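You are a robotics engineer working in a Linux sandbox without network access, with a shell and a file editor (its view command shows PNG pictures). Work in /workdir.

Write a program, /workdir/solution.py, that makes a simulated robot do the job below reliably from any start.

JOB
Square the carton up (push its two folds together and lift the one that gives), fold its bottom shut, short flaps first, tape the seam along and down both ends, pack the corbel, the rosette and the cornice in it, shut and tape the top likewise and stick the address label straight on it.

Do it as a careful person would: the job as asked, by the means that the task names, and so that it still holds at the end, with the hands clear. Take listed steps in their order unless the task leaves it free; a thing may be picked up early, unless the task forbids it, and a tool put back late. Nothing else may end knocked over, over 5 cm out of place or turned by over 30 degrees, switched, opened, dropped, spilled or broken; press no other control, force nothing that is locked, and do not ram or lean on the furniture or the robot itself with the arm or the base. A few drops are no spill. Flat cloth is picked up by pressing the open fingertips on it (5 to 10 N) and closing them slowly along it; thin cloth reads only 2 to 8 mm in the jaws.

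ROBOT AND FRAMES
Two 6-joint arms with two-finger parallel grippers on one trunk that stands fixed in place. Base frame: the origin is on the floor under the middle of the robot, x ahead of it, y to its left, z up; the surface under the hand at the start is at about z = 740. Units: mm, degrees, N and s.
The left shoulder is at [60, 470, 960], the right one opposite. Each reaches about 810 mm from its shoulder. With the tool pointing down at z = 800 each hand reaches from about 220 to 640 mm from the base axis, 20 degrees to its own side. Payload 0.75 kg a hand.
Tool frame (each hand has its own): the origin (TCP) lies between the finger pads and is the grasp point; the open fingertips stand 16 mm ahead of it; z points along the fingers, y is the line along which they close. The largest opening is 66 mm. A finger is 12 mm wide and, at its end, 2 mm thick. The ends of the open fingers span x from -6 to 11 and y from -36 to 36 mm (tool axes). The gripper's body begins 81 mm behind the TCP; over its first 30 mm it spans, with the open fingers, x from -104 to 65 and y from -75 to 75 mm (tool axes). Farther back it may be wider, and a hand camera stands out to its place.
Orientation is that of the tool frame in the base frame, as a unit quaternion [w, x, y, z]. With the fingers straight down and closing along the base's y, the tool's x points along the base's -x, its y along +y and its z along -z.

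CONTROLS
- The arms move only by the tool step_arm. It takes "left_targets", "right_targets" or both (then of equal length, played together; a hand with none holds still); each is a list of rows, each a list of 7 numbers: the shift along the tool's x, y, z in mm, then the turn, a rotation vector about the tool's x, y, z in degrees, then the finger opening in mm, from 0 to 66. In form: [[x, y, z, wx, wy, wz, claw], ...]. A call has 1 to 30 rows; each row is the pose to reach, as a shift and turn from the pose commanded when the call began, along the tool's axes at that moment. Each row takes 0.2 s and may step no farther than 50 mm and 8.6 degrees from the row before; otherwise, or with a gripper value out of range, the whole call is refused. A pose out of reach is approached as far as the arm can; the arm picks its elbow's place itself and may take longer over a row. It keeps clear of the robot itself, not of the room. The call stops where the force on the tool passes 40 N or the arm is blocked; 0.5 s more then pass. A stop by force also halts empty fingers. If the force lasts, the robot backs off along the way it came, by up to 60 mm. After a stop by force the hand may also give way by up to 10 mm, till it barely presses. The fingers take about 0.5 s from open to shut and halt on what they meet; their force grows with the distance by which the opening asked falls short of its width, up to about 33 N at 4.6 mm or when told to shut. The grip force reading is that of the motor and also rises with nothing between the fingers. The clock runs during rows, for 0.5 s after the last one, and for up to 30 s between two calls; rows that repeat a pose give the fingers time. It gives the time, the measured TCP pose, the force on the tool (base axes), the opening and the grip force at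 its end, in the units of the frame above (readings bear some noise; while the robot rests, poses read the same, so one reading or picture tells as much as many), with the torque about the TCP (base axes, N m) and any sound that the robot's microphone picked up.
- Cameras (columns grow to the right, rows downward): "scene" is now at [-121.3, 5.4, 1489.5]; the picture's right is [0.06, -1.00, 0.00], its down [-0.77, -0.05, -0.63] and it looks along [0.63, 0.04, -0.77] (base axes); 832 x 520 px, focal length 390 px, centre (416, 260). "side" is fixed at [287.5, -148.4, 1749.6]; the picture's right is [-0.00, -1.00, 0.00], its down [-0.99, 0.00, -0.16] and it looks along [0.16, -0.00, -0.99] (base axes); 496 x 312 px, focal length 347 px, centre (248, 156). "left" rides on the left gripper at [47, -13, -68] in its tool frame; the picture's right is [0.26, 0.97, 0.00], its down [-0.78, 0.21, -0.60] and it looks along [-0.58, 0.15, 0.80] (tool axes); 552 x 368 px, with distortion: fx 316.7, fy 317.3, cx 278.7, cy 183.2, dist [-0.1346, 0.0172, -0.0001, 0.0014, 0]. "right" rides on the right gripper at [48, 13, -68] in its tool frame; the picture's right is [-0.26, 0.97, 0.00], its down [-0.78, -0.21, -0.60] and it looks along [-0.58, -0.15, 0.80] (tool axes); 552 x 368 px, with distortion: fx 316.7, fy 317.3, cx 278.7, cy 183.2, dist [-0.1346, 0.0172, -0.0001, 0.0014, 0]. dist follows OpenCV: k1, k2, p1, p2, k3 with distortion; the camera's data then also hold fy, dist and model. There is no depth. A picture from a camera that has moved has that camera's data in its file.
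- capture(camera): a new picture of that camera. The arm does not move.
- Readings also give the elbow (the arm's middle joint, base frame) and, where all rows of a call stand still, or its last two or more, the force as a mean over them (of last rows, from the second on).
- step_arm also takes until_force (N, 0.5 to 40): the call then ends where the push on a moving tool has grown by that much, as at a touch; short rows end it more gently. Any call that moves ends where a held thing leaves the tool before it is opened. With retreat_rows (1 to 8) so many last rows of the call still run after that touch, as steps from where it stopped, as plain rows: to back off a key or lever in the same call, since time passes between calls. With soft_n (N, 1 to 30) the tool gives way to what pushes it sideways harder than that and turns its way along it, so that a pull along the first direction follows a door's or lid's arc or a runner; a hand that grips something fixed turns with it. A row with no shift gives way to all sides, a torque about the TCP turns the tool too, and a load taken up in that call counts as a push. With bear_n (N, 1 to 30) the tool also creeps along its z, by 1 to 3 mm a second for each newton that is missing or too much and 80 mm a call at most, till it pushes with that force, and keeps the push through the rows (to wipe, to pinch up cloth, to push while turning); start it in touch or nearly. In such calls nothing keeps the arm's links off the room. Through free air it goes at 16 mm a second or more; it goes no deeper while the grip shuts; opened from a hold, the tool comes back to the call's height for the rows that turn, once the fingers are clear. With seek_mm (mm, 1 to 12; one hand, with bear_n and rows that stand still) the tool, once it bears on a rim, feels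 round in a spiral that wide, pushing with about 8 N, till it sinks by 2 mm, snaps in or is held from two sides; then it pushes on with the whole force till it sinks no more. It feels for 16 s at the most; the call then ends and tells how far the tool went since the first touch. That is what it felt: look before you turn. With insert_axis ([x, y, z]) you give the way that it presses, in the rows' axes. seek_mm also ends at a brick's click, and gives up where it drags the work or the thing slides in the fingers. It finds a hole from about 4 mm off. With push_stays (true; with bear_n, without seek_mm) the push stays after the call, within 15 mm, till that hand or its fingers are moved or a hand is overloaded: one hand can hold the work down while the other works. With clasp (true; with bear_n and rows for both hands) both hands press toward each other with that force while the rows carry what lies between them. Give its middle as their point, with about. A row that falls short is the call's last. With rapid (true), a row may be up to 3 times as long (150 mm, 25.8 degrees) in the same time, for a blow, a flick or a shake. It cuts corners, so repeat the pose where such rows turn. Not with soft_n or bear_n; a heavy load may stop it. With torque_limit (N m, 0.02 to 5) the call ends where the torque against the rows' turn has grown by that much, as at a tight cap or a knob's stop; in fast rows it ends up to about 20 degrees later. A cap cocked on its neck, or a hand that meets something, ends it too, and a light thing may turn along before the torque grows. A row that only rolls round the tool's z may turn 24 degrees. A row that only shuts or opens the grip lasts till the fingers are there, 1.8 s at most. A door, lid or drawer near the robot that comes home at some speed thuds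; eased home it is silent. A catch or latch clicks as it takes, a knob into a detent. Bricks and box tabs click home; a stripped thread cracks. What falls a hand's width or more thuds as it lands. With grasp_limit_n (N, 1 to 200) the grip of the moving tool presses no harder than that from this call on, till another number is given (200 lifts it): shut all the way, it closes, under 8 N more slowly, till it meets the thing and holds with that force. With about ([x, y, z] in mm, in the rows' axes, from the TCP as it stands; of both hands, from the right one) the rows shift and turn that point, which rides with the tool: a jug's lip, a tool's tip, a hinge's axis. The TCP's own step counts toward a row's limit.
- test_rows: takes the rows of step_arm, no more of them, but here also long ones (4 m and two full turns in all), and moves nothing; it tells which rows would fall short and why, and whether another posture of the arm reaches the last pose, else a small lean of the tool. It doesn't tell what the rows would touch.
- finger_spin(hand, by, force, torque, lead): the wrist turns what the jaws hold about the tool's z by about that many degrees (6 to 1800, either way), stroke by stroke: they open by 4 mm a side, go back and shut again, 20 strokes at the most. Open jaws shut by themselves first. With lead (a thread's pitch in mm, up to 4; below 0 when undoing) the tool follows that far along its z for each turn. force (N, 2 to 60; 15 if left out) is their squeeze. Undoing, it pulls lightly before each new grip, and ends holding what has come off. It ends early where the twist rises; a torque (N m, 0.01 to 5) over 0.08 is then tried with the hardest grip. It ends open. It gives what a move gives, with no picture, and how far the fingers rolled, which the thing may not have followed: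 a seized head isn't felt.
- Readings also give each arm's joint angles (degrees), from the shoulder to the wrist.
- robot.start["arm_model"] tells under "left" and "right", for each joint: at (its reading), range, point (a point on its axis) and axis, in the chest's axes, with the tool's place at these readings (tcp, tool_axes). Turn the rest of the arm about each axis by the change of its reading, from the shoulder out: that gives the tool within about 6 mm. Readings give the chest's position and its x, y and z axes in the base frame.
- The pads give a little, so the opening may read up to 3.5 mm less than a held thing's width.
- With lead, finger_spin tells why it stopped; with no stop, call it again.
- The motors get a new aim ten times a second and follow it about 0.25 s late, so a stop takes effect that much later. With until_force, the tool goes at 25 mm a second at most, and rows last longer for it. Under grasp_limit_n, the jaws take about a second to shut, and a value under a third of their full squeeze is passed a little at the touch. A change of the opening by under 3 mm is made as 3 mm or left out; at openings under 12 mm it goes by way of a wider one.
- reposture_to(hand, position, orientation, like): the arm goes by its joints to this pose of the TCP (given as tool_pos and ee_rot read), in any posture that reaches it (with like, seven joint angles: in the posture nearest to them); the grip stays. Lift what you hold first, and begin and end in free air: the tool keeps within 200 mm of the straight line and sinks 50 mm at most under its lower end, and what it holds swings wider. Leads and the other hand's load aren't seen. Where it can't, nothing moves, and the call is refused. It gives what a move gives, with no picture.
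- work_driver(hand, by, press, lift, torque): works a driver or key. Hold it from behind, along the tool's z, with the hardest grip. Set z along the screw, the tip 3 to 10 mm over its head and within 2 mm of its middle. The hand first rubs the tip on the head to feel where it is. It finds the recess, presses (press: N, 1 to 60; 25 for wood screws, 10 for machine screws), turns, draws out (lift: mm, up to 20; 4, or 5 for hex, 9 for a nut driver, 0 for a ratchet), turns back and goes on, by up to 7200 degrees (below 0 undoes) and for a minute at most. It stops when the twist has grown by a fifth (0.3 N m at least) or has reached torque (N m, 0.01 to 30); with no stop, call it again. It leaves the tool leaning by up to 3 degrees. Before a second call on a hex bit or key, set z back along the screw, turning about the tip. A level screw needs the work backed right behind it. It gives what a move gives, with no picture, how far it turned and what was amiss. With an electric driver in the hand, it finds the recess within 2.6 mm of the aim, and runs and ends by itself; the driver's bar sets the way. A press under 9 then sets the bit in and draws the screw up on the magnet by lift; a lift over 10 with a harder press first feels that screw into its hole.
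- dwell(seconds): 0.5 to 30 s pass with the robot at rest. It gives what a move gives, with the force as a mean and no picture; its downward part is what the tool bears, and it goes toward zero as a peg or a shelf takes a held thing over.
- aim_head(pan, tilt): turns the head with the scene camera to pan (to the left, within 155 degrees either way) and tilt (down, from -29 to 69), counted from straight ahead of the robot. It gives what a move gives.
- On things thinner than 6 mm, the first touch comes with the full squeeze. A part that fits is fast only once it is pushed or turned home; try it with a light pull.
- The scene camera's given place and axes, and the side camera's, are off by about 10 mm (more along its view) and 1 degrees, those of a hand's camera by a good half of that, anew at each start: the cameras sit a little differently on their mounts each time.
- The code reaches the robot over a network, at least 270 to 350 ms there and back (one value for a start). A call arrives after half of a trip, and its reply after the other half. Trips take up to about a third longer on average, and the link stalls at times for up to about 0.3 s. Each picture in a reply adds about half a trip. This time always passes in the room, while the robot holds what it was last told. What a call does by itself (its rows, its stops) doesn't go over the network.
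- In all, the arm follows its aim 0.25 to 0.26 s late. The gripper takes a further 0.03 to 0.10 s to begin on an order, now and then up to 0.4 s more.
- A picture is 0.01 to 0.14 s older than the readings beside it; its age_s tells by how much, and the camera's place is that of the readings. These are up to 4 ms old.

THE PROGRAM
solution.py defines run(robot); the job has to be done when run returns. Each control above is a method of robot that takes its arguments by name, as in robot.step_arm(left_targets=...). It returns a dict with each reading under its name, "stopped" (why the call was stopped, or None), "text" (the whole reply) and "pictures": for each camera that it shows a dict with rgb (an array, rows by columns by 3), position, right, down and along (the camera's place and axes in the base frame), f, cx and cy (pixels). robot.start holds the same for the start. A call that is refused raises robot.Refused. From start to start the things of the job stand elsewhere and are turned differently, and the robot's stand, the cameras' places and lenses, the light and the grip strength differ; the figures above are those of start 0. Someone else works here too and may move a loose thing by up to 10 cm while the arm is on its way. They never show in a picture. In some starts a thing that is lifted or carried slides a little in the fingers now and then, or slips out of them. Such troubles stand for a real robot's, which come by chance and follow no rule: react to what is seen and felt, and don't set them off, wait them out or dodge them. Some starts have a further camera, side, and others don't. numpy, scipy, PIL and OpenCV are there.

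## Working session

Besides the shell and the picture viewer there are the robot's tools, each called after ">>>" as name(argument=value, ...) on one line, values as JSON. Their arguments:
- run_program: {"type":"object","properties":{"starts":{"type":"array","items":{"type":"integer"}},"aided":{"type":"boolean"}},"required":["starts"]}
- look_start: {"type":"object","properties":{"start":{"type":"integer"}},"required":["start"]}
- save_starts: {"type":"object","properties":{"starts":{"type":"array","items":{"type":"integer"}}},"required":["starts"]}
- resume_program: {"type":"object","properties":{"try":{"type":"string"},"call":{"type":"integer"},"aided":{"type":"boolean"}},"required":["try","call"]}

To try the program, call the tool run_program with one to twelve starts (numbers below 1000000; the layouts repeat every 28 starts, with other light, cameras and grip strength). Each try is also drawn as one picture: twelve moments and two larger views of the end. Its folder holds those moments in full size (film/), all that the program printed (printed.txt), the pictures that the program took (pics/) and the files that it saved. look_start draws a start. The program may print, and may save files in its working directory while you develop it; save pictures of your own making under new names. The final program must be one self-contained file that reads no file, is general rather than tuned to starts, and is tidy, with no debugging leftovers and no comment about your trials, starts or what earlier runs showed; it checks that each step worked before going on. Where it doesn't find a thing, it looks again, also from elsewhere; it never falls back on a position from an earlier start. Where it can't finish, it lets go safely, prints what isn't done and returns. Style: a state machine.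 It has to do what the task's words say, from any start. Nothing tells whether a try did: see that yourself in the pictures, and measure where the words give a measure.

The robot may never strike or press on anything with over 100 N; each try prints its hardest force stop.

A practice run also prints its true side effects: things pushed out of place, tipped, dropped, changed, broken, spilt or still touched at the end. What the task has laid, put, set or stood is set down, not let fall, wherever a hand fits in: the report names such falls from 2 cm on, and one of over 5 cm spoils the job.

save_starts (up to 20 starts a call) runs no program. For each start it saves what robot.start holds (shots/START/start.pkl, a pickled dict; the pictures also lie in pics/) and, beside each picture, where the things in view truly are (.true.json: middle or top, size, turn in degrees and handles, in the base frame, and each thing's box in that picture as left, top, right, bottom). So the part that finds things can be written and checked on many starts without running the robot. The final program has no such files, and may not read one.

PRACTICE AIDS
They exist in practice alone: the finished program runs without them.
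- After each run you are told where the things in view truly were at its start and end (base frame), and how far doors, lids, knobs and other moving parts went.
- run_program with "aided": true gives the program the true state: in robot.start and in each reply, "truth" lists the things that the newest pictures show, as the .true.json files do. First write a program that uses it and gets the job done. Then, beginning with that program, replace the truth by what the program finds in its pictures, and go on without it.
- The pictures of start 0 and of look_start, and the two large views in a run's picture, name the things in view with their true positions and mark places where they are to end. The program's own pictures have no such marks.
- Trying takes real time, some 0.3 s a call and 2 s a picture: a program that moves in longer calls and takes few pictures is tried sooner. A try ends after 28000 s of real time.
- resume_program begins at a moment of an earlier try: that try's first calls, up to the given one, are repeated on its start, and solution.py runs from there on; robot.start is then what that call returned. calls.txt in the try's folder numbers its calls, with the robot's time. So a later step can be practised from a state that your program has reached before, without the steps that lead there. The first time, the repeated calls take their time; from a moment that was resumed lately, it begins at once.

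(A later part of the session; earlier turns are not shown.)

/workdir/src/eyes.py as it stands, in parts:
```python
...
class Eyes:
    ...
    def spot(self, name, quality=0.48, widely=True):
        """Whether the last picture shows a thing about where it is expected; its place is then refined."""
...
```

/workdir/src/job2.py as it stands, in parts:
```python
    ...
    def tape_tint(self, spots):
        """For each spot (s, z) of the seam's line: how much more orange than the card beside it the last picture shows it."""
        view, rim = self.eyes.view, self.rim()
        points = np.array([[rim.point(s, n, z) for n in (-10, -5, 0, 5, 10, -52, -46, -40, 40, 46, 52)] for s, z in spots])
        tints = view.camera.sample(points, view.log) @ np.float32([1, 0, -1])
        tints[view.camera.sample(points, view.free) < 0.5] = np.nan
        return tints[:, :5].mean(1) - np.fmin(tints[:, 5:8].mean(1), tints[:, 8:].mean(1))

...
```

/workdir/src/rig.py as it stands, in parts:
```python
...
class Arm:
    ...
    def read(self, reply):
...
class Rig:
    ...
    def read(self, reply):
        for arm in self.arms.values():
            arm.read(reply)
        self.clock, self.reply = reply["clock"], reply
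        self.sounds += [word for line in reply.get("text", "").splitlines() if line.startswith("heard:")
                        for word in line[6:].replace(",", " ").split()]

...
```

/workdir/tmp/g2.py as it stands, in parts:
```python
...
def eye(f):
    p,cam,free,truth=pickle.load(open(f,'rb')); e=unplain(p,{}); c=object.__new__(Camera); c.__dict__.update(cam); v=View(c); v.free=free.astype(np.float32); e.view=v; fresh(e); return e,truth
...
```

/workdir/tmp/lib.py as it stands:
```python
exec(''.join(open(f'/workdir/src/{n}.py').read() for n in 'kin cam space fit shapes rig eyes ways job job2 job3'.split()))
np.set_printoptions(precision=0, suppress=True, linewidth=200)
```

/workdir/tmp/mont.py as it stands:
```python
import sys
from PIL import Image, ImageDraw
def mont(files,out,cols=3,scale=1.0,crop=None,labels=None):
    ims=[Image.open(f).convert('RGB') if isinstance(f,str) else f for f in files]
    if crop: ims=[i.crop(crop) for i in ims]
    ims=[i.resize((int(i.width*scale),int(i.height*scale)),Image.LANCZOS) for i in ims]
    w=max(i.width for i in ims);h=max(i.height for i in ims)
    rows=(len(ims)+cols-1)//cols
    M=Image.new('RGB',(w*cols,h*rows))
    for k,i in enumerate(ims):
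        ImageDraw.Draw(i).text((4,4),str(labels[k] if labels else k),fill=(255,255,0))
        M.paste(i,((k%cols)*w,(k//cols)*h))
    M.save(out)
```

```bash
cd /workdir; cat st.sh lg.sh v.sh fm.sh; cat tmp/g4.py; cat tmp/dry.py | head -70; grep -n "TROUBLE" runs/083_start{1,14}/log.txt | cut -c1-200
```

```text
#!/bin/bash
# st.sh N: last state and trouble of the newest N runs
cd /workdir; for d in $(ls -d runs/* | tail -${1:-6}); do echo "$d $(grep '^==' $d/log.txt | tail -1) stops:$(grep -c STOP $d/log.txt)"; grep -E "TROUBLE|^  *failed" $d/log.txt | cut -c1-${W:-200}; done
#!/bin/bash
# lg.sh RUN [from-call] [exclude regex]: terse logs of a run
cd /workdir; for d in $(ls -d runs/${1}*); do echo "#### $d"; awk -v f=${2:-0} 'f==0{p=1} /^== /{if($2>=f)p=1} p||/TROUBLE|STOP/' $d/log.txt | grep -Ev "${3:-zzzz}" | cut -c1-${W:-190}; tail -3 $d/printed.txt; done
#!/bin/bash
# v.sh [pattern] [cols] [scale] [first] [last] [crop]: log and montage of the newest run (OV=1: overlays)
cd /workdir/tmp; rm -f m1.png; R=${RUN:+$(ls -d ../runs/$RUN* | tail -1)}; R=${R:-$(ls -d ../runs/* | tail -1)}; [ -z "$Q" ] && { cat $R/log.txt | grep -v "${X:-zzzz}" | cut -c1-${W:-200}; tail -5 $R/printed.txt; }
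python3 - "$R" "$@" <<'P'
import sys,glob,os,re
from PIL import Image
import numpy as np
from mont import mont
a=sys.argv[1:]+[None]*6
ov=os.environ.get('OV')
fs=[f for f in sorted(glob.glob(f'{a[0]}/ov_*.jpg' if ov else f'{a[0]}/pics/*.png')) if not os.path.basename(f).startswith('000_') and re.search(a[1] or '',os.path.basename(f))][int(a[4] or 0):int(a[5] or 999)]
ims=[]
for f in fs:
    im=Image.open(f).convert('RGB')
    if not ov: im=Image.fromarray((255*(np.array(im)/255.)**0.7).astype(np.uint8))
    if 'scene' in f: im=im.crop(eval(a[6]) if a[6] else (140,60,692,428))
    elif 'side' not in f: im=im.rotate(180)
    ims.append(im)
if ims: mont(ims,'m1.png',int(a[2] or 4),float(a[3] or 0.8),labels=[os.path.basename(f)[:-4] for f in fs])
P
#!/bin/bash
# fm.sh crop scale cols files...: montage of film frames or pictures
cd /workdir/tmp; python3 - "$@" <<'P'
import sys,os
from PIL import Image
import numpy as np
from mont import mont
crop,scale,cols=eval(sys.argv[1]),float(sys.argv[2]),int(sys.argv[3]); ims=[]; fs=sys.argv[4:]
for f in fs:
    im=Image.open('/workdir/'+f).convert('RGB')
    if 'ov_' not in f: im=Image.fromarray((255*(np.array(im)/255.)**0.7).astype(np.uint8))
    im=im.rotate(180) if ('left' in f or 'right' in f) else im.crop(crop)
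    ims.append(im)
w=max(i.width for i in ims); ims=[i.resize((w,int(i.height*w/i.width))) for i in ims]
mont(ims,'m1.png',cols,scale,labels=[f.split('start')[1].split('/')[0]+' '+os.path.basename(f)[:-4] for f in fs])
P
__name__='x'; exec(open('/workdir/tmp/g2.py').read())
from PIL import ImageDraw
from mont import mont
def draw(e,shape,Ts,cols):
    im=Image.fromarray((255*(e.view.camera.rgb/255.)**0.7).astype(np.uint8)); d=ImageDraw.Draw(im)
    for T,c in zip(Ts,cols):
        for p in Outline(e.view.camera,shape,T).pixels: d.rectangle([p[0],p[1],p[0]+1,p[1]+1],fill=c)
    return im.rotate(180) if e.source!='scene' else im
"""Kinematic dry run: exec this, then job=load(mark) or job=synth(...); run(job, state, until)."""
import pickle, traceback, sys, os
exec(open('/workdir/tmp/lib.py').read())
_s=open('/workdir/src/dev.py').read(); exec(_s[_s.index('def plain('):_s.index('def mark(')])
def ints(v): return '(' + ' '.join(str(int(round(x))) for x in v) + ')'
def DEV_gun(*a): pass
def DEV(*a,**k): pass
VERB=[1]; WORST={}
def here(): return ' '.join(f'{f.name}:{f.lineno}' for f in traceback.extract_stack() if f.filename=='<string>' and hasattr(Job,f.name) and f.name!='step')
def send(self, rows, options):
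    info=[]
    for h,r in rows.items():
        a=self.arms[h]; st=0; q4=999; mg=999
        for T in r:
            a.order(T); st=max(st,stretch(a,T)); q4=min(q4,a.q_want[4]); mg=min(mg,margin(a.q_want))
        a.reading=forward(h,a.q_want)[0]; a.at=a.want if not(a.push@JOB[0].rim().vector(1,0,0)<-4.9 and a.load==3 and apply(inv(JOB[0].rim().T)@a.want,a.point)[2]>10) else shifted(a.want,JOB[0].rim().vector(-25,0,0)); a.at=raised(a.at,-12) if a.load==3 and a.push[2]<-4 and apply(inv(JOB[0].rim().T)@a.want,a.point)[0]<-112 else a.at; a.at=shifted(a.at,15*EY) if JOB[0].state=='square_up' and h=='right' and a.push[1]>6.5 else a.at; a.q=a.q_want.copy(); a.told=a.reading; a.opening=a.grip if a.grip else (a.opening if a.load else 0)
        info.append((h,r,st,q4,mg))
    for h,r,st,q4,mg in info:
        a=self.arms[h]; pts=np.vstack([BODY,fingers_at(a.grip),a.cargo])
        o=clearance(np.array([apply(T,pts) for T in (r if len(rows)==1 else r[-1:])]),arm_solids(self.other(h),0.0)).min()
        c=clearance(np.array([apply(T,BODY) for T in r]),JOB[0].eyes.blockers()+[block((JOB[0].ways.edge,1100),(-800,800),(500,TABLE))]).min()
        bad=st>597 or q4<10 or mg<2.5 or o<5 or c<-3
        if VERB[0]>1 or bad and VERB[0]: print('  ','!' if bad else ' ',h[0],len(r),'tip',ints(tip_of(a.want)),f'st{st:.0f} q4 {q4:.0f} m{mg:.0f} other{o:.0f} body{c:.0f}',here())
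    self.clock+=0.2*len(r)+0.9; self.sounds+=['rip']; self.reply={'stopped':None,'text':''}
Rig.send=send
def fingers(self,hand,opening,**k):
    a=self.arms[hand]; a.grip=opening; a.opening=opening or (46.5 if JOB[0].state in ('pack','clear_table') else WIDE[0]); return a.opening
WIDE=[24]
Rig.fingers=fingers; Rig.wait=lambda *a:None
def touch(self,hand,T,push,reach=12): self.arms[hand].push=np.asarray(push,float); self.move(**{hand:T}); return True
Rig.touch=touch
Eyes.glance=lambda self,s:None; Eyes.spot=lambda *a,**k:True
JOB=[None]
Rig.settle=lambda *a,**k:None
def fresh(e):
    if 'left joints' in e.errors: return
    n=Eyes(e.rig); k=slice(0,6); n.P[k,k]=e.P[k,k]; n.errors['scene']=e.errors['scene']; e.P,e.slot,e.errors=n.P,n.slot,n.errors
    for a in e.rig.arms.values(): a.offsets=np.zeros(6)
def load(f):
    job=unplain(pickle.load(open(f,'rb'))[0],{}); JOB[0]=job; job.rig.sounds=[]; job.rig.reply={}
    for k,v in (('upright',False),('gun_shelved',True),('doubts',[]),('carried',None),('failed',None),('gun_home',None),('gun_hold',None),('packed',[])): job.__dict__.setdefault(k,v)
    fresh(job.eyes); job.failures=Counter(); job.visits=Counter()
    return job
def run(job,until=None,most=30):
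    for _ in range(most):
        if job.state in (None,until) or not hasattr(job,job.state): break
        t=job.rig.clock; s=job.state
        try: job.state=getattr(job,job.state)()
        except Trouble as e: print('TROUBLE',e,[f'{f.name}:{f.lineno}' for f in traceback.extract_tb(e.__traceback__)[1:]]); return False
        if VERB[0]>1: print('==',s,f'{job.rig.clock-t:.0f}s')
    return True

Job.tape_tint=lambda self,spots: np.ones(len(spots))
runs/083_start1/log.txt:172:TROUBLE 636 check_tape Trouble('the tape does not run all the way') check_tape:1939
runs/083_start1/log.txt:175:TROUBLE 643 recover TypeError("placed() missing 1 required positional argument: 'heading'") recover:2211 size_up:2186
runs/083_start1/log.txt:178:TROUBLE 650 recover TypeError("placed() missing 1 required positional argument: 'heading'") recover:2211 size_up:2186
runs/083_start1/log.txt:181:TROUBLE 657 recover TypeError("placed() missing 1 required positional argument: 'heading'") recover:2211 size_up:2186
runs/083_start14/log.txt:105:TROUBLE 316 check_tape Trouble('the tape does not run all the way') check_tape:1939
runs/083_start14/log.txt:108:TROUBLE 323 recover TypeError("placed() missing 1 required positional argument: 'heading'") recover:2211 size_up:2186
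runs/083_start14/log.txt:111:TROUBLE 330 recover TypeError("placed() missing 1 required positional argument: 'heading'") recover:2211 size_up:2186
runs/083_start14/log.txt:114:TROUBLE 337 recover TypeError("placed() missing 1 required positional argument: 'heading'") recover:2211 size_up:2186
```

```bash
cd /workdir; cat tmp/g2.py | head -30; sed -n 150,173p runs/083_start1/log.txt | cut -c1-170; sed -n 88,106p runs/083_start14/log.txt | cut -c1-170; ls runs/083_start1/eye_06[23]* runs/083_start14/eye_03[01]*
```

```text
exec(open('/workdir/tmp/dry.py').read())
import glob
from PIL import Image
def eye(f):
    p,cam,free,truth=pickle.load(open(f,'rb')); e=unplain(p,{}); c=object.__new__(Camera); c.__dict__.update(cam); v=View(c); v.free=free.astype(np.float32); e.view=v; fresh(e); return e,truth
if __name__=='__main__':
  ims=[]
  for f in ['081_start0/eye_0379','081_start3/eye_0385','081_start3/eye_0279']+[g[14:-4] for g in sorted(glob.glob('/workdir/runs/07[5-9]_start17/eye_07*'))[:0]]:
    e,t=eye(f'/workdir/runs/{f}.pkl'); F=Frame(e.places['carton'],48)
    u=np.arange(-190,109,1.0); n=np.arange(-76,77,1.0)
    P=np.array([[F.point(max(a,-108),b,4+min(a+108,0)) for a in u] for b in n[::-1]])
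    im=e.view.camera.sample(P); ims.append((255*(im/255.)**0.7).astype(np.uint8))
    L=e.view.camera.sample(P,e.view.log); 
    for name,w in (('r-b',(1,0,-1)),('g-b',(0,1,-1)),('grey',(.33,.33,.33))):
        X=L@np.float32(w); mid=X[np.abs(n)<14].mean(0); side=X[(np.abs(n)>36)&(np.abs(n)<58)].mean(0)
        print(f[9:],name,' '.join(f'{100*x:.0f}' for x in (mid-side)[:290].reshape(-1,10).mean(1)))
  Image.fromarray(np.hstack(ims)).resize((1346,230)).save('/workdir/tmp/m1.png')
  573 s gun ok q0.73 n75 at(467 -234 868) h148 tw(-27 -3 3 0 7 0) err(-11 0 8) -2
  574 l carton ok q0.65 n103 at(381 -135 791) h-40 tw(7 7 -1 1 1 0) err(-1 -1 1) 0 c(335 -195 790) y140.0 t90 L=88? b[90 90? 90 90] t[92 98 90 90] 
  574 l gun ok q0.70 n46 at(475 -236 860) h146 tw(6 -3 -10 -1 -2 -1) err(-4 -2 2) -0
  578 s carton ok q0.73 n66 at(380 -136 791) h-40 tw(-1 -2 0 0 0 0) err(-2 -2 1) 0 c(335 -195 790) y140.0 t90 L=88? b[90 90? 90 90] t[92 98 90 90] 
  578 s gun ok q0.72 n70 at(472 -215 805) h141 tw(-1 -1 -4 -1 0 0) err(-4 -4 -1) -1
  586 s carton ok q0.78 n68 at(381 -136 791) h-40 tw(0 -1 0 0 0 0) err(-1 -2 1) 0 c(335 -195 790) y140.0 t90 L=88? b[90 90? 90 90] t[92 98 90 90] 
  586 s gun ok q0.61 n36 at(454 -165 853) h74 tw(7 29 0 7 -2 0) err(-2 -9 -1) -4
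  touch 592 left True at-T (-1 0 3) tip (371 -62 855) bias (-4 -5 2 0 -2 -1) F (-2 2 16)
  596 s carton ok q0.65 n101 at(380 -137 792) h-40 tw(-3 1 -1 0 0 0) err(-2 -3 2) 0 c(335 -195 790) y140.0 t90 L=88? b[90 90? 90 90] t[90 98 90 90] 
  596 s gun ok q0.52 n29 at(369 -119 854) h10 tw(-7 13 0 3 2 0) err(4 1 1) -6
  599 s carton ok q0.73 n100 at(380 -137 792) h-40 tw(-3 1 -1 0 0 0) err(-2 -3 2) -0 c(335 -195 790) y140.0 t90 L=88? b[90 90? 90 90] t[90 98 90 90] 
  599 s gun NO q0.50 n9 at(349 -111 853) h-35 tw(0 -1 0 0 0 0) err(3 0 1) -7
  602 s carton ok q0.64 n35 at(379 -136 792) h-40 tw(-2 1 -1 0 0 0) err(-3 -2 2) 0 c(335 -195 790) y140.0 t90 L=88? b[90 90? 90 90] t[90 98 90 90] 
  602 s gun NO q0.00 n0 at(316 -87 852) h-36 tw(0 0 0 0 0 0) err(-1 -2 0) -8
  607 s carton ok q0.68 n87 at(379 -137 792) h-40 tw(0 -1 0 0 0 0) err(-3 -3 2) 0 c(335 -195 790) y140.0 t90 L=88? b[90 90? 90 90] t[90 98 90 90] 
  607 s gun NO q0.47 n42 at(274 -42 824) h-34 tw(3 13 6 1 -5 2) err(1 -13 9) -5
    614 heard: snap tape:1897 roll:1828
  625 r gun ok q0.78 n105 at(645 -559 769) h0 tw(9 5 -1 0 -1 -1) err(-11 2 0) -1
== 626 t1264 check_tape
  630 r carton ok q0.58 n91 at(379 -136 792) h-40 tw(-4 1 3 0 0 0) err(-3 -2 2) 0 c(335 -195 790) y140.0 t90 L=88 b[90 90? 90 90] t[90 98? 90 90] 
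  633 s carton ok q0.64 n113 at(376 -135 792) h-40 tw(-2 1 1 0 0 0) err(-6 -1 2) -0? c(335 -195 790) y140.0 t90 L=88? b[90? 90? 90? 90?] t[90 98? 90 90?] 
  end 636 c(335 -195 790) y140.0 t90 L=88? b[90? 90? 90? 90?] t[90 98? 90 90?] 
TROUBLE 636 check_tape Trouble('the tape does not run all the way') check_tape:1939
== 637 t1291 recover
  259 s carton ok q0.60 n82 at(379 -134 864) h-39 tw(-1 1 0 0 0 0) err(7 -3 1) 0 c(423 -73 864) y141.0 t90 L=87 b[90 91 90 90] t[0? -0 -6? 8] 
  259 s gun ok q0.65 n59 at(427 -174 925) h93 tw(-20 16 -3 1 1 -1) err(8 -8 -2) -3
  touch 267 left True at-T (1 0 -1) tip (371 -60 924) bias (5 -2 2 1 -2 -4) F (3 -3 14)
  271 s carton ok q0.65 n119 at(380 -134 864) h-39 tw(4 5 1 0 0 0) err(4 -8 0) 0 c(427 -68 864) y141.0 t90 L=87 b[90 91 90 90] t[0? -0 -6? 4] 
  271 s gun ok q0.55 n44 at(353 -125 930) h-125 tw(-24 4 -1 1 6 -1) err(2 -7 3) -2
  276 s carton ok q0.67 n108 at(382 -133 864) h-39 tw(3 4 1 0 0 0) err(6 -7 0) 0 c(427 -68 864) y141.0 t90 L=87 b[90 91 90 90] t[0? -0 -6? 3] 
  276 s gun ok q0.60 n21 at(354 -132 924) h-50 tw(5 -23 1 -7 -1 -1) err(7 -5 -3) -3
  281 s carton ok q0.64 n80 at(382 -134 864) h-39 tw(3 2 1 0 0 0) err(6 -8 0) 0 c(427 -68 864) y141.0 t90 L=87 b[90 91 90 90] t[0? -0 -6? 3] 
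  281 s gun NO q0.78 n11 at(321 -84 925) h-34 tw(-6 -19 0 -4 0 -1) err(13 14 -2) -4
    285 heard: snap tape:1889 roll:1828
  287 s carton ok q0.67 n96 at(382 -133 864) h-39 tw(1 4 1 0 0 0) err(6 -7 0) 0 c(427 -68 864) y141.0 t90 L=87 b[90 91 90 90] t[0? -0 -6? 3] 
  287 s gun ok q0.54 n47 at(271 -47 892) h-34 tw(-3 -5 -7 4 0 -1) err(13 0 1) -3
  305 r gun ok q0.77 n96 at(640 -518 769) h6 tw(11 7 0 0 -1 0) err(0 -3 0) -0
== 306 t658 check_tape
  310 r carton ok q0.67 n109 at(382 -132 865) h-39 tw(2 2 5 0 1 -1) err(6 -7 1) -0 c(427 -68 864) y141.0 t90 L=87 b[90 91 90 90] t[0 -0? -6? 2?] 
  313 s carton ok q0.66 n135 at(386 -130 864) h-39 tw(4 3 0 0 0 0) err(9 -5 0) 0 c(427 -68 864) y141.0 t90 L=87? b[90 91? 90? 90] t[0? -0? -6? 2?] 
  end 316 c(427 -68 864) y141.0 t90 L=87? b[90 91? 90? 90] t[0? -0? -6? 2?] 
TROUBLE 316 check_tape Trouble('the tape does not run all the way') check_tape:1939
== 317 t685 recover
runs/083_start1/eye_0625.pkl
runs/083_start1/eye_0630.pkl
runs/083_start1/eye_0633.pkl
runs/083_start14/eye_0305.pkl
runs/083_start14/eye_0310.pkl
runs/083_start14/eye_0313.pkl
```

```bash
cd /workdir/tmp; cat > t1.py <<'E'
exec(open('/workdir/tmp/g4.py').read())
np.set_printoptions(precision=2,suppress=True,linewidth=200)
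ims=[]
for fr,fs in (('083_start1/eye_0630','083_start1/eye_0633'),('083_start14/eye_0310','083_start14/eye_0313')):
    for f in (fr,fs):
        e,t=eye(f'/workdir/runs/{f}.pkl'); e.spot('carton')
        j=object.__new__(Job); j.eyes=e
        if e.source=='right': print(f,'far',j.tape_tint([(108, z) for z in range(-14, -46, -4)]))
        else:
            print(f,'seam',j.tape_tint([(s, 4) for s in range(-94, 96, 4)]).reshape(-1,4).mean(1)); print('near',j.tape_tint([(-108, z) for z in range(-14, -46, -4)]))
        im=Image.fromarray((255*(e.view.camera.rgb/255.)**0.7).astype(np.uint8))
        ims.append(im.rotate(180) if e.source!='scene' else im.crop((330,200,606,384)).resize((552,368),Image.LANCZOS))
mont(ims,'m1.png',2,1.0)
E
python3 t1.py
```

```text
083_start1/eye_0630 far [1. 1. 1. 1. 1. 1. 1. 1.]
083_start1/eye_0633 seam [1. 1. 1. 1. 1. 1. 1. 1. 1. 1. 1. 1.]
near [1. 1. 1. 1. 1. 1. 1. 1.]
083_start14/eye_0310 far [1. 1. 1. 1. 1. 1. 1. 1.]
083_start14/eye_0313 seam [1. 1. 1. 1. 1. 1. 1. 1. 1. 1. 1. 1.]
near [1. 1. 1. 1. 1. 1. 1. 1.]
```

View /workdir/tmp/m1.png

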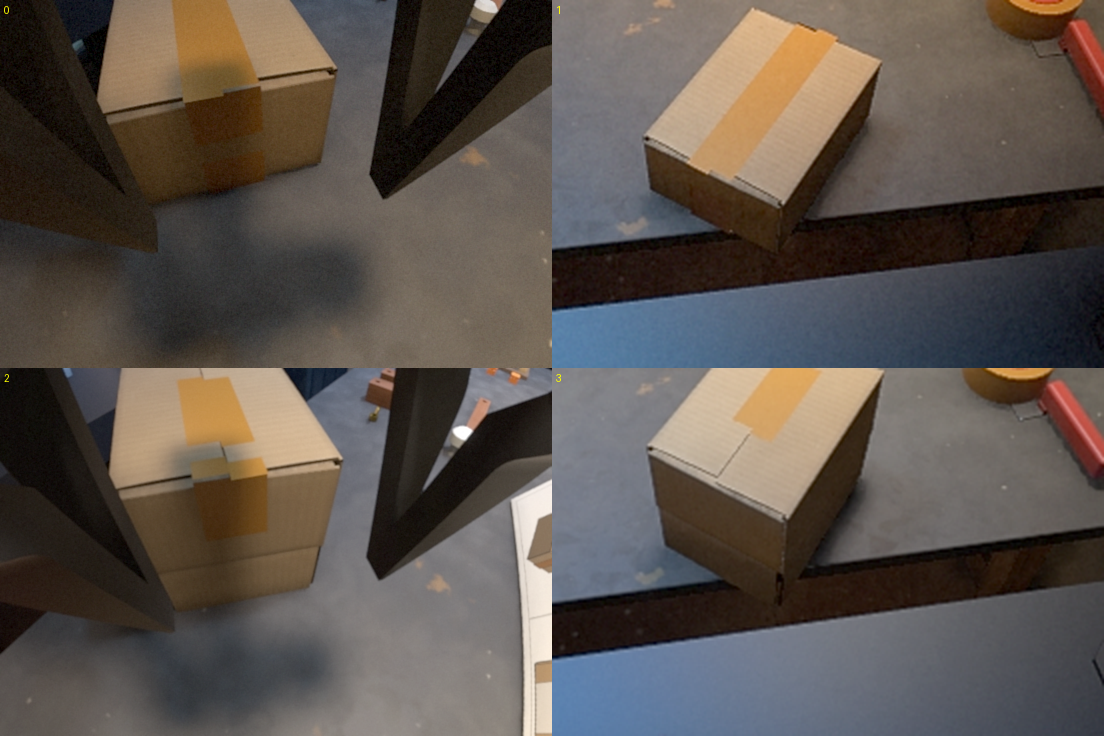

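```bash
cd /workdir/tmp; sed -i 's/^Job.tape_tint=lambda/TT=Job.tape_tint; Job.tape_tint=lambda/' dry.py; sed -i 's/j.tape_tint(/TT(j,/g' t1.py; python3 t1.py; cd ..; awk '$1>=246 && $1<=300' runs/083_start14/trace.txt | cut -c1-175
```

```text
083_start1/eye_0630 far [0.34 0.39 0.28 0.26 0.31 0.1  0.02 0.03]
083_start1/eye_0633 seam [0.45 0.47 0.5  0.52 0.54 0.56 0.58 0.59 0.62 0.64 0.64 0.69]
near [0.1  0.07 0.07 0.05 0.04 0.07 0.11 0.13]
083_start14/eye_0310 far [0.46 0.48 0.5  0.49 0.49 0.5  0.51 0.56]
083_start14/eye_0313 seam [0.03 0.03 0.02 0.24 0.57 0.59 0.61 0.63 0.65 0.66 0.22 0.36]
near [-0.02 -0.02  0.01  0.03  0.03  0.02  0.02  0.02]
248 tape:1869  r w(140 0 -24) e(-2 -4 -6) P(0 0 0) F(14 12 -4) o22  
249 tape:1869 settled r w(140 0 -24) e(-1 2 0) P(0 0 0) F(14 12 -3) o22  
250 feel:1835 roll:1828  r w(121 0 -27) e(-2 -1 -1) P(-4 0 0) F(16 10 -3) o23  
252 feel:1835 roll:1828  r w(121 1 -27) e(-10 0 0) P(-5 0 0) F(15 10 -4) o24 rip 
253 lay:1851 roll:1828  r w(121 0 -3) e(-10 0 0) P(-5 0 0) F(6 3 -10) o25 rip 
254 to_edge:1861 roll:1828  r w(121 0 10) e(-12 0 1) P(-5 0 0) F(-5 -9 -7) o26  
255 to_edge:1861 roll:1828  r w(121 0 17) e(-16 1 5) P(-5 0 0) F(-2 -5 -7) o26 rip 
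256 tape:1874 roll:1828  r w(92 0 17) e(14 -2 1) P(0 0 0) F(13 9 0) o26  
257 tape:1875 roll:1828  r w(92 0 23) e(-6 -1 1) P(0 0 0) F(5 11 0) o22  
258 feel:1835 roll:1828  r w(90 0 14) e(-3 -1 5) P(0 0 -4) F(4 9 7) o22 snap, rip 
260 feel:1835 roll:1828  r w(88 1 14) e(-16 -4 -2) P(0 0 -6) F(-4 -5 1) o22  
261 lay:1851 roll:1828  r w(35 2 14) e(-1 -7 -2) P(0 0 -6) F(4 9 6) o22 rip 
262 tape:1881  l w(-60 0 28) e(0 3 -1) P(0 0 0) F(-13 8 -2) o56  
263 tape:1882  l w(-55 52 30) e(-1 1 -2) P(0 0 0) F(-9 2 1) o0  
264 tape:1882 settled l w(-55 52 30) e(-1 0 0) P(0 0 0) F(-12 2 1) o0  
265 tape:1883  l w(-55 52 13) e(0 1 -1) P(0 0 -6) F(3 -1 15) o0  
266 tape:1883  l w(-55 52 10) e(1 0 2) P(0 0 -6) F(1 0 17) o0  
267 tape:1883  l w(-55 52 12) e(1 0 0) P(0 0 -6) F(4 0 14) o0  
268 tape:1883  l w(-55 52 12) e(1 0 0) P(0 0 -13) F(1 -1 28) o0  
269 feel:1835 roll:1828  r w(35 2 14) e(-5 -7 -2) P(0 0 -6) F(2 3 2) o22  
270 lay:1851 roll:1828  r w(-5 5 14) e(-1 -2 4) P(0 0 -6) F(2 8 9) o23 rip 
272 feel:1835 roll:1828  r w(-5 5 14) e(-14 -2 3) P(0 0 -6) F(0 7 9) o23  
273 lay:1851 roll:1828  r w(-48 4 14) e(4 -4 -1) P(0 0 -6) F(3 -5 2) o22  
274 feel:1835 roll:1828  r w(-5 4 14) e(-11 -6 -1) P(0 0 -7) F(-2 -5 2) o22  
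275 lay:1851 roll:1828  r w(-48 5 14) e(6 -5 -3) P(0 0 -7) F(3 -4 5) o22  
277 feel:1835 roll:1828  r w(-48 5 14) e(-2 -6 -3) P(0 0 -6) F(-2 6 5) o22  
278 lay:1851 roll:1828  r w(-88 5 14) e(7 -2 1) P(0 0 -6) F(4 -5 4) o22  
279 feel:1835 roll:1828  r w(-48 5 14) e(-14 -5 -1) P(0 0 -7) F(-2 3 7) o22  
280 lay:1851 roll:1828  r w(-88 5 14) e(9 -4 -2) P(0 0 -7) F(4 -4 6) o22  
282 to_edge:1861 roll:1828  r w(-100 5 14) e(6 -4 -2) P(0 0 -6) F(5 -5 2) o22  
283 to_edge:1861 roll:1828  r w(-108 5 14) e(6 -3 -2) P(0 0 -6) F(5 -3 2) o22  
284 to_edge:1861 roll:1828  r w(-116 5 14) e(5 -4 -2) P(0 0 -6) F(4 -6 2) o22  
285 tape:1889 roll:1828  r w(-138 0 -15) e(-5 2 2) P(0 0 0) F(8 -6 -3) o22 snap 
286 tape:1890 settled r w(-138 0 -15) e(-2 1 1) P(0 0 0) F(8 -6 -2) o22  
288 tape:1892 roll:1828  r w(-131 0 -15) e(-7 1 -4) P(0 0 0) F(-11 8 -10) o22  
289 feel:1835 roll:1828  r w(-121 0 -15) e(2 1 -1) P(3 0 0) F(-13 8 -8) o22  
290 feel:1835 roll:1828  r w(-121 0 -15) e(7 0 0) P(5 0 0) F(-11 7 -8) o23  
291 lay:1851 roll:1828  r w(-121 0 -51) e(7 -1 2) P(5 0 0) F(-4 0 0) o24  
292 feel:1835 roll:1828  r w(-121 0 -15) e(14 -1 -2) P(7 0 0) F(-3 2 -10) o25  
293 lay:1851 roll:1828  r w(-121 1 -51) e(8 -2 0) P(7 0 0) F(-6 1 0) o26  
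294 tape:1897 roll:1828  r w(-140 1 93) e(-1 -3 1) P(0 0 0) F(-1 3 -8) o22  
295 tape:1899  l w(-86 139 82) e(0 0 -2) P(0 0 0) F(12 -1 -2) o0  
297 tape:1900 rest:1266  l w(-376 380 118) e(-2 -1 -4) P(0 0 0) F(8 2 2) o66  
300 tape:1901 put_gun_back:1908  r w(329 -214 61) e(-1 1 0) P(0 0 0) F(-9 -9 -4) o22  
```

```bash
cd /workdir; for k in 3 12 14; do echo "## $k"; a=$(grep -E "^== .* crease_first" runs/083_start$k/log.txt | head -1 | cut -d' ' -f2); b=$(grep -E "^== .* fold_long" runs/083_start$k/log.txt | head -1| cut -d' ' -f2); awk -v a=$a -v b=$b '$1>=a && $1<=b' runs/083_start$k/trace.txt | grep -E "crease:|pinch" | cut -c1-190; awk -v a=$a -v b=$b '$1>=a-2 && $1<=b' runs/083_start$k/log.txt | grep carton | cut -c1-170;  done
```

```text
## 3
184 crease_first:1679 crease:1661  l w(-184 -25 57) e(1 1 5) P(0 0 0) F(1 -1 3) o66  
185 crease_first:1679 crease:1661 settled l w(-184 -25 57) e(-2 1 -1) P(0 0 0) F(-10 -2 -3) o66  
186 crease_first:1679 crease:1662  l w(-167 -25 37) e(0 3 1) P(0 0 0) F(-10 -1 -1) o66  
187 crease_first:1679 crease:1662 settled l w(-167 -25 37) e(0 1 1) P(0 0 0) F(-11 -1 -2) o66  
188 crease_first:1679 crease:1666  l w(-109 -25 22) e(1 3 -1) P(2 0 -2) F(-15 0 -2) o66 r w(-5 74 1) e(-7 -1 7) P(-2 0 0) F(8 -17 -4) o3  
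189 crease_first:1679 crease:1666  l w(-93 -25 -10) e(2 5 1) P(0 0 -2) F(2 0 8) o66 r w(-5 74 1) e(-5 0 6) P(-2 0 0) F(8 -14 -4) o3  
190 crease_first:1679 crease:1668  l w(-96 -25 -35) e(5 7 4) P(0 0 -2) F(3 1 9) o66 r w(-5 74 1) e(0 0 4) P(0 0 0) F(7 -20 -7) o3  
192 crease_first:1679 crease:1669  l w(-96 -25 -35) e(-1 2 -2) P(0 0 -2) F(14 1 -2) o15 r w(-5 74 1) e(-1 -1 2) P(0 0 0) F(8 -19 -4) o3  
192 crease_first:1679 crease:1669 op15.0 l w(-96 -25 -35) e(-1 2 -2) P(0 0 -2) F(14 1 -2) o15  
203 crease_second:1685 crease:1661  l w(-184 15 57) e(4 3 2) P(0 0 0) F(2 1 3) o66  
204 crease_second:1685 crease:1661 settled l w(-184 15 57) e(-1 -1 -1) P(0 0 0) F(11 2 0) o66  
205 crease_second:1685 crease:1662  l w(-167 15 37) e(-2 2 -2) P(0 0 0) F(-8 -1 -1) o66  
206 crease_second:1685 crease:1662 settled l w(-167 15 37) e(0 0 0) P(0 0 0) F(3 0 -4) o66  
207 crease_second:1685 crease:1666  l w(-109 15 22) e(-5 26 8) P(2 0 -2) F(-24 3 10) o63 r w(17 -83 3) e(16 11 -2) P(-1 0 0) F(10 -2 2) o4  
208 crease_second:1685 crease:1666  l w(-93 15 -10) e(-4 40 21) P(0 0 -2) F(-22 6 23) o62 r w(17 -83 3) e(24 14 -2) P(-1 0 0) F(10 0 6) o5  
209 crease_second:1685 crease:1668  l w(-96 15 -35) e(-5 37 5) P(0 0 -2) F(-11 7 16) o63 r w(17 -83 3) e(24 14 -2) P(0 0 0) F(8 2 8) o6  
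210 crease_second:1685 crease:1669 op16.2 l w(-96 15 -35) e(-3 36 6) P(0 0 -2) F(-12 6 13) o16  
  181 s carton ok q0.60 n122 at(385 -96 864) h-66 tw(8 -12 2 1 0 -2) err(-1 -1 -2) -0 c(312 -117 864) y-66.0 t88 L=82 b[43 0 -4 -0] t[0 -0 0? 1] 
  201 s carton ok q0.69 n75 at(381 -69 864) h-64 tw(3 18 -1 0 0 1) err(-3 -2 -1) -1 c(454 -35 865) y117.0 t90 L=87 b[105 0 4 -1] t[0 -0 1? -0] 
  220 s carton ok q0.62 n127 at(377 -130 864) h-42 tw(-1 -6 0 0 0 -1) err(-5 -3 0) -2 c(434 -70 864) y140.0 t90 L=87 b[104 1 4 -1] t[0 -0 1? -2] 
## 12
270 crease_first:1679 crease:1661  l w(-184 -25 57) e(0 -3 6) P(0 0 0) F(2 0 5) o66  
271 crease_first:1679 crease:1661 settled l w(-184 -25 57) e(-1 -1 -1) P(0 0 0) F(-8 0 -2) o66  
272 crease_first:1679 crease:1662  l w(-167 -25 37) e(-1 1 1) P(0 0 0) F(-10 -1 -1) o66  
274 crease_first:1679 crease:1662 settled l w(-167 -25 37) e(0 0 0) P(0 0 0) F(-12 -1 -3) o66  
275 crease_first:1679 crease:1666  l w(-109 -25 22) e(0 1 -1) P(2 0 -2) F(-14 0 -1) o66 r w(1 71 -5) e(-7 0 -1) P(-2 0 0) F(6 -11 -1) o2  
276 crease_first:1679 crease:1666  l w(-93 -25 -10) e(0 2 0) P(0 0 -2) F(2 1 7) o66 r w(1 71 -5) e(-7 0 -1) P(-2 0 0) F(4 -10 0) o2  
277 crease_first:1679 crease:1668  l w(-96 -25 -35) e(3 2 3) P(0 0 -2) F(2 -1 7) o66 r w(1 71 -5) e(-7 0 -1) P(0 0 0) F(-4 9 5) o2  
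279 crease_first:1679 crease:1669  l w(-96 -25 -35) e(0 2 -3) P(0 0 -2) F(8 1 -1) o16 r w(1 71 -5) e(0 0 -1) P(0 0 0) F(-3 6 -1) o2  
279 crease_first:1679 crease:1669 op15.8 l w(-96 -25 -35) e(0 2 -3) P(0 0 -2) F(8 1 -1) o16  
288 crease_second:1685 crease:1661  l w(-184 15 57) e(3 0 1) P(0 0 0) F(2 0 5) o66  
289 crease_second:1685 crease:1662  l w(-167 15 37) e(-2 0 -5) P(0 0 0) F(-10 -1 -1) o66  
292 crease_second:1685 crease:1662 settled l w(-167 15 37) e(1 -1 1) P(0 0 0) F(1 1 -3) o66  
293 crease_second:1685 crease:1666  l w(-109 15 22) e(-5 25 8) P(2 0 -2) F(-23 0 9) o64 r w(11 -81 -1) e(17 7 -5) P(-1 0 0) F(9 -4 -1) o4  
294 crease_second:1685 crease:1666  l w(-93 15 -10) e(-5 38 22) P(0 0 -2) F(-18 6 24) o64 r w(11 -81 -1) e(23 10 -5) P(-1 0 0) F(13 -3 0) o5  
295 crease_second:1685 crease:1668  l w(-96 15 -35) e(-8 35 3) P(0 0 -2) F(-6 6 12) o64 r w(11 -81 -1) e(23 9 -5) P(0 0 0) F(13 -9 -4) o5  
296 crease_second:1685 crease:1669 op15.8 l w(-96 15 -35) e(-7 33 3) P(0 0 -2) F(-11 5 9) o16  
  267 s carton ok q0.71 n127 at(385 -91 864) h-65 tw(8 -7 1 0 0 0) err(1 6 -1) 1 c(311 -119 865) y-66.0 t90 L=83 b[42 0 -3 0] t[0 0 1? 0] 
  286 s carton ok q0.66 n64 at(384 -74 864) h-68 tw(8 13 0 0 0 -3) err(1 3 -6) -3 c(454 -47 870) y115.0 t90 L=87 b[104 0 6 0] t[0 0 1? -1] 
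  307 s carton ok q0.65 n105 at(371 -126 864) h-40 tw(-8 -1 -1 0 0 1) err(-1 2 0) -2 c(422 -69 864) y142.0 t90 L=87 b[104 1 6 1] t[0 0 1? -2] 
## 14
167 crease_first:1679 crease:1661  l w(-184 -25 57) e(2 2 0) P(0 0 0) F(1 0 3) o66  
168 crease_first:1679 crease:1662  l w(-167 -25 37) e(-1 3 -1) P(0 0 0) F(-10 -1 0) o66  
169 crease_first:1679 crease:1662 settled l w(-167 -25 37) e(1 0 -1) P(0 0 0) F(2 0 -4) o66  
170 crease_first:1679 crease:1666  l w(-109 -25 22) e(-2 3 -4) P(2 0 -2) F(-15 -1 0) o65 r w(6 70 -7) e(-5 -1 3) P(-2 0 0) F(3 -4 -4) o3  
171 crease_first:1679 crease:1666  l w(-93 -25 -10) e(-1 5 -2) P(0 0 -2) F(-2 0 8) o65 r w(6 70 -7) e(-3 0 3) P(-2 0 0) F(3 -4 -4) o3  
172 crease_first:1679 crease:1668  l w(-96 -25 -35) e(2 6 4) P(0 0 -2) F(2 0 11) o66 r w(6 70 -7) e(0 1 3) P(0 0 0) F(-2 6 -2) o3  
173 crease_first:1679 crease:1669 op17.2 l w(-96 -25 -35) e(0 4 -1) P(0 0 -2) F(0 0 8) o17  
186 crease_second:1685 crease:1661  l w(-184 15 57) e(0 1 1) P(0 0 0) F(2 1 4) o65  
187 crease_second:1685 crease:1662  l w(-167 15 37) e(-1 1 -1) P(0 0 0) F(-9 -1 -1) o65  
188 crease_second:1685 crease:1662 settled l w(-167 15 37) e(0 1 0) P(0 0 0) F(-10 -1 -3) o65  
189 crease_second:1685 crease:1666  l w(-109 15 22) e(0 5 2) P(2 0 -2) F(-15 -1 3) o65 r w(6 -76 -12) e(-1 2 0) P(-1 0 0) F(-2 3 6) o3  
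190 crease_second:1685 crease:1666  l w(-93 15 -10) e(2 4 5) P(0 0 -2) F(0 1 13) o65 r w(6 -76 -12) e(-1 2 0) P(-1 0 0) F(0 1 6) o3  
191 crease_second:1685 crease:1668  l w(-96 15 -35) e(2 3 2) P(0 0 -2) F(3 0 8) o66 r w(6 -76 -12) e(-1 2 0) P(0 0 0) F(-1 1 6) o3  
193 crease_second:1685 crease:1669  l w(-96 15 -35) e(-1 0 -1) P(0 0 -2) F(0 0 -4) o14 r w(6 -76 -12) e(-1 0 0) P(0 0 0) F(-2 2 -1) o3  
193 crease_second:1685 crease:1669 op14.5 l w(-96 15 -35) e(-1 0 -1) P(0 0 -2) F(0 0 -4) o14  
  164 s carton ok q0.58 n121 at(384 -85 864) h-65 tw(7 -1 0 -1 -1 0) err(9 -1 -4) -0 c(302 -108 866) y-65.0 t89 L=83 b[40 0 -3 -1] t[0 -0 1? 0] 
  184 s carton ok q0.67 n75 at(378 -71 864) h-65 tw(1 17 0 0 0 0) err(4 0 0) 0 c(445 -42 864) y115.0 t90 L=87 b[130 0 -1 -1] t[0 -0 1? -0] 
  201 s carton ok q0.64 n116 at(385 -127 864) h-42 tw(9 -3 1 0 0 -1) err(6 -3 0) 0 c(433 -69 864) y138.0 t90 L=87 b[84 103 -1 -2] t[0 -0 1? -0] 
```

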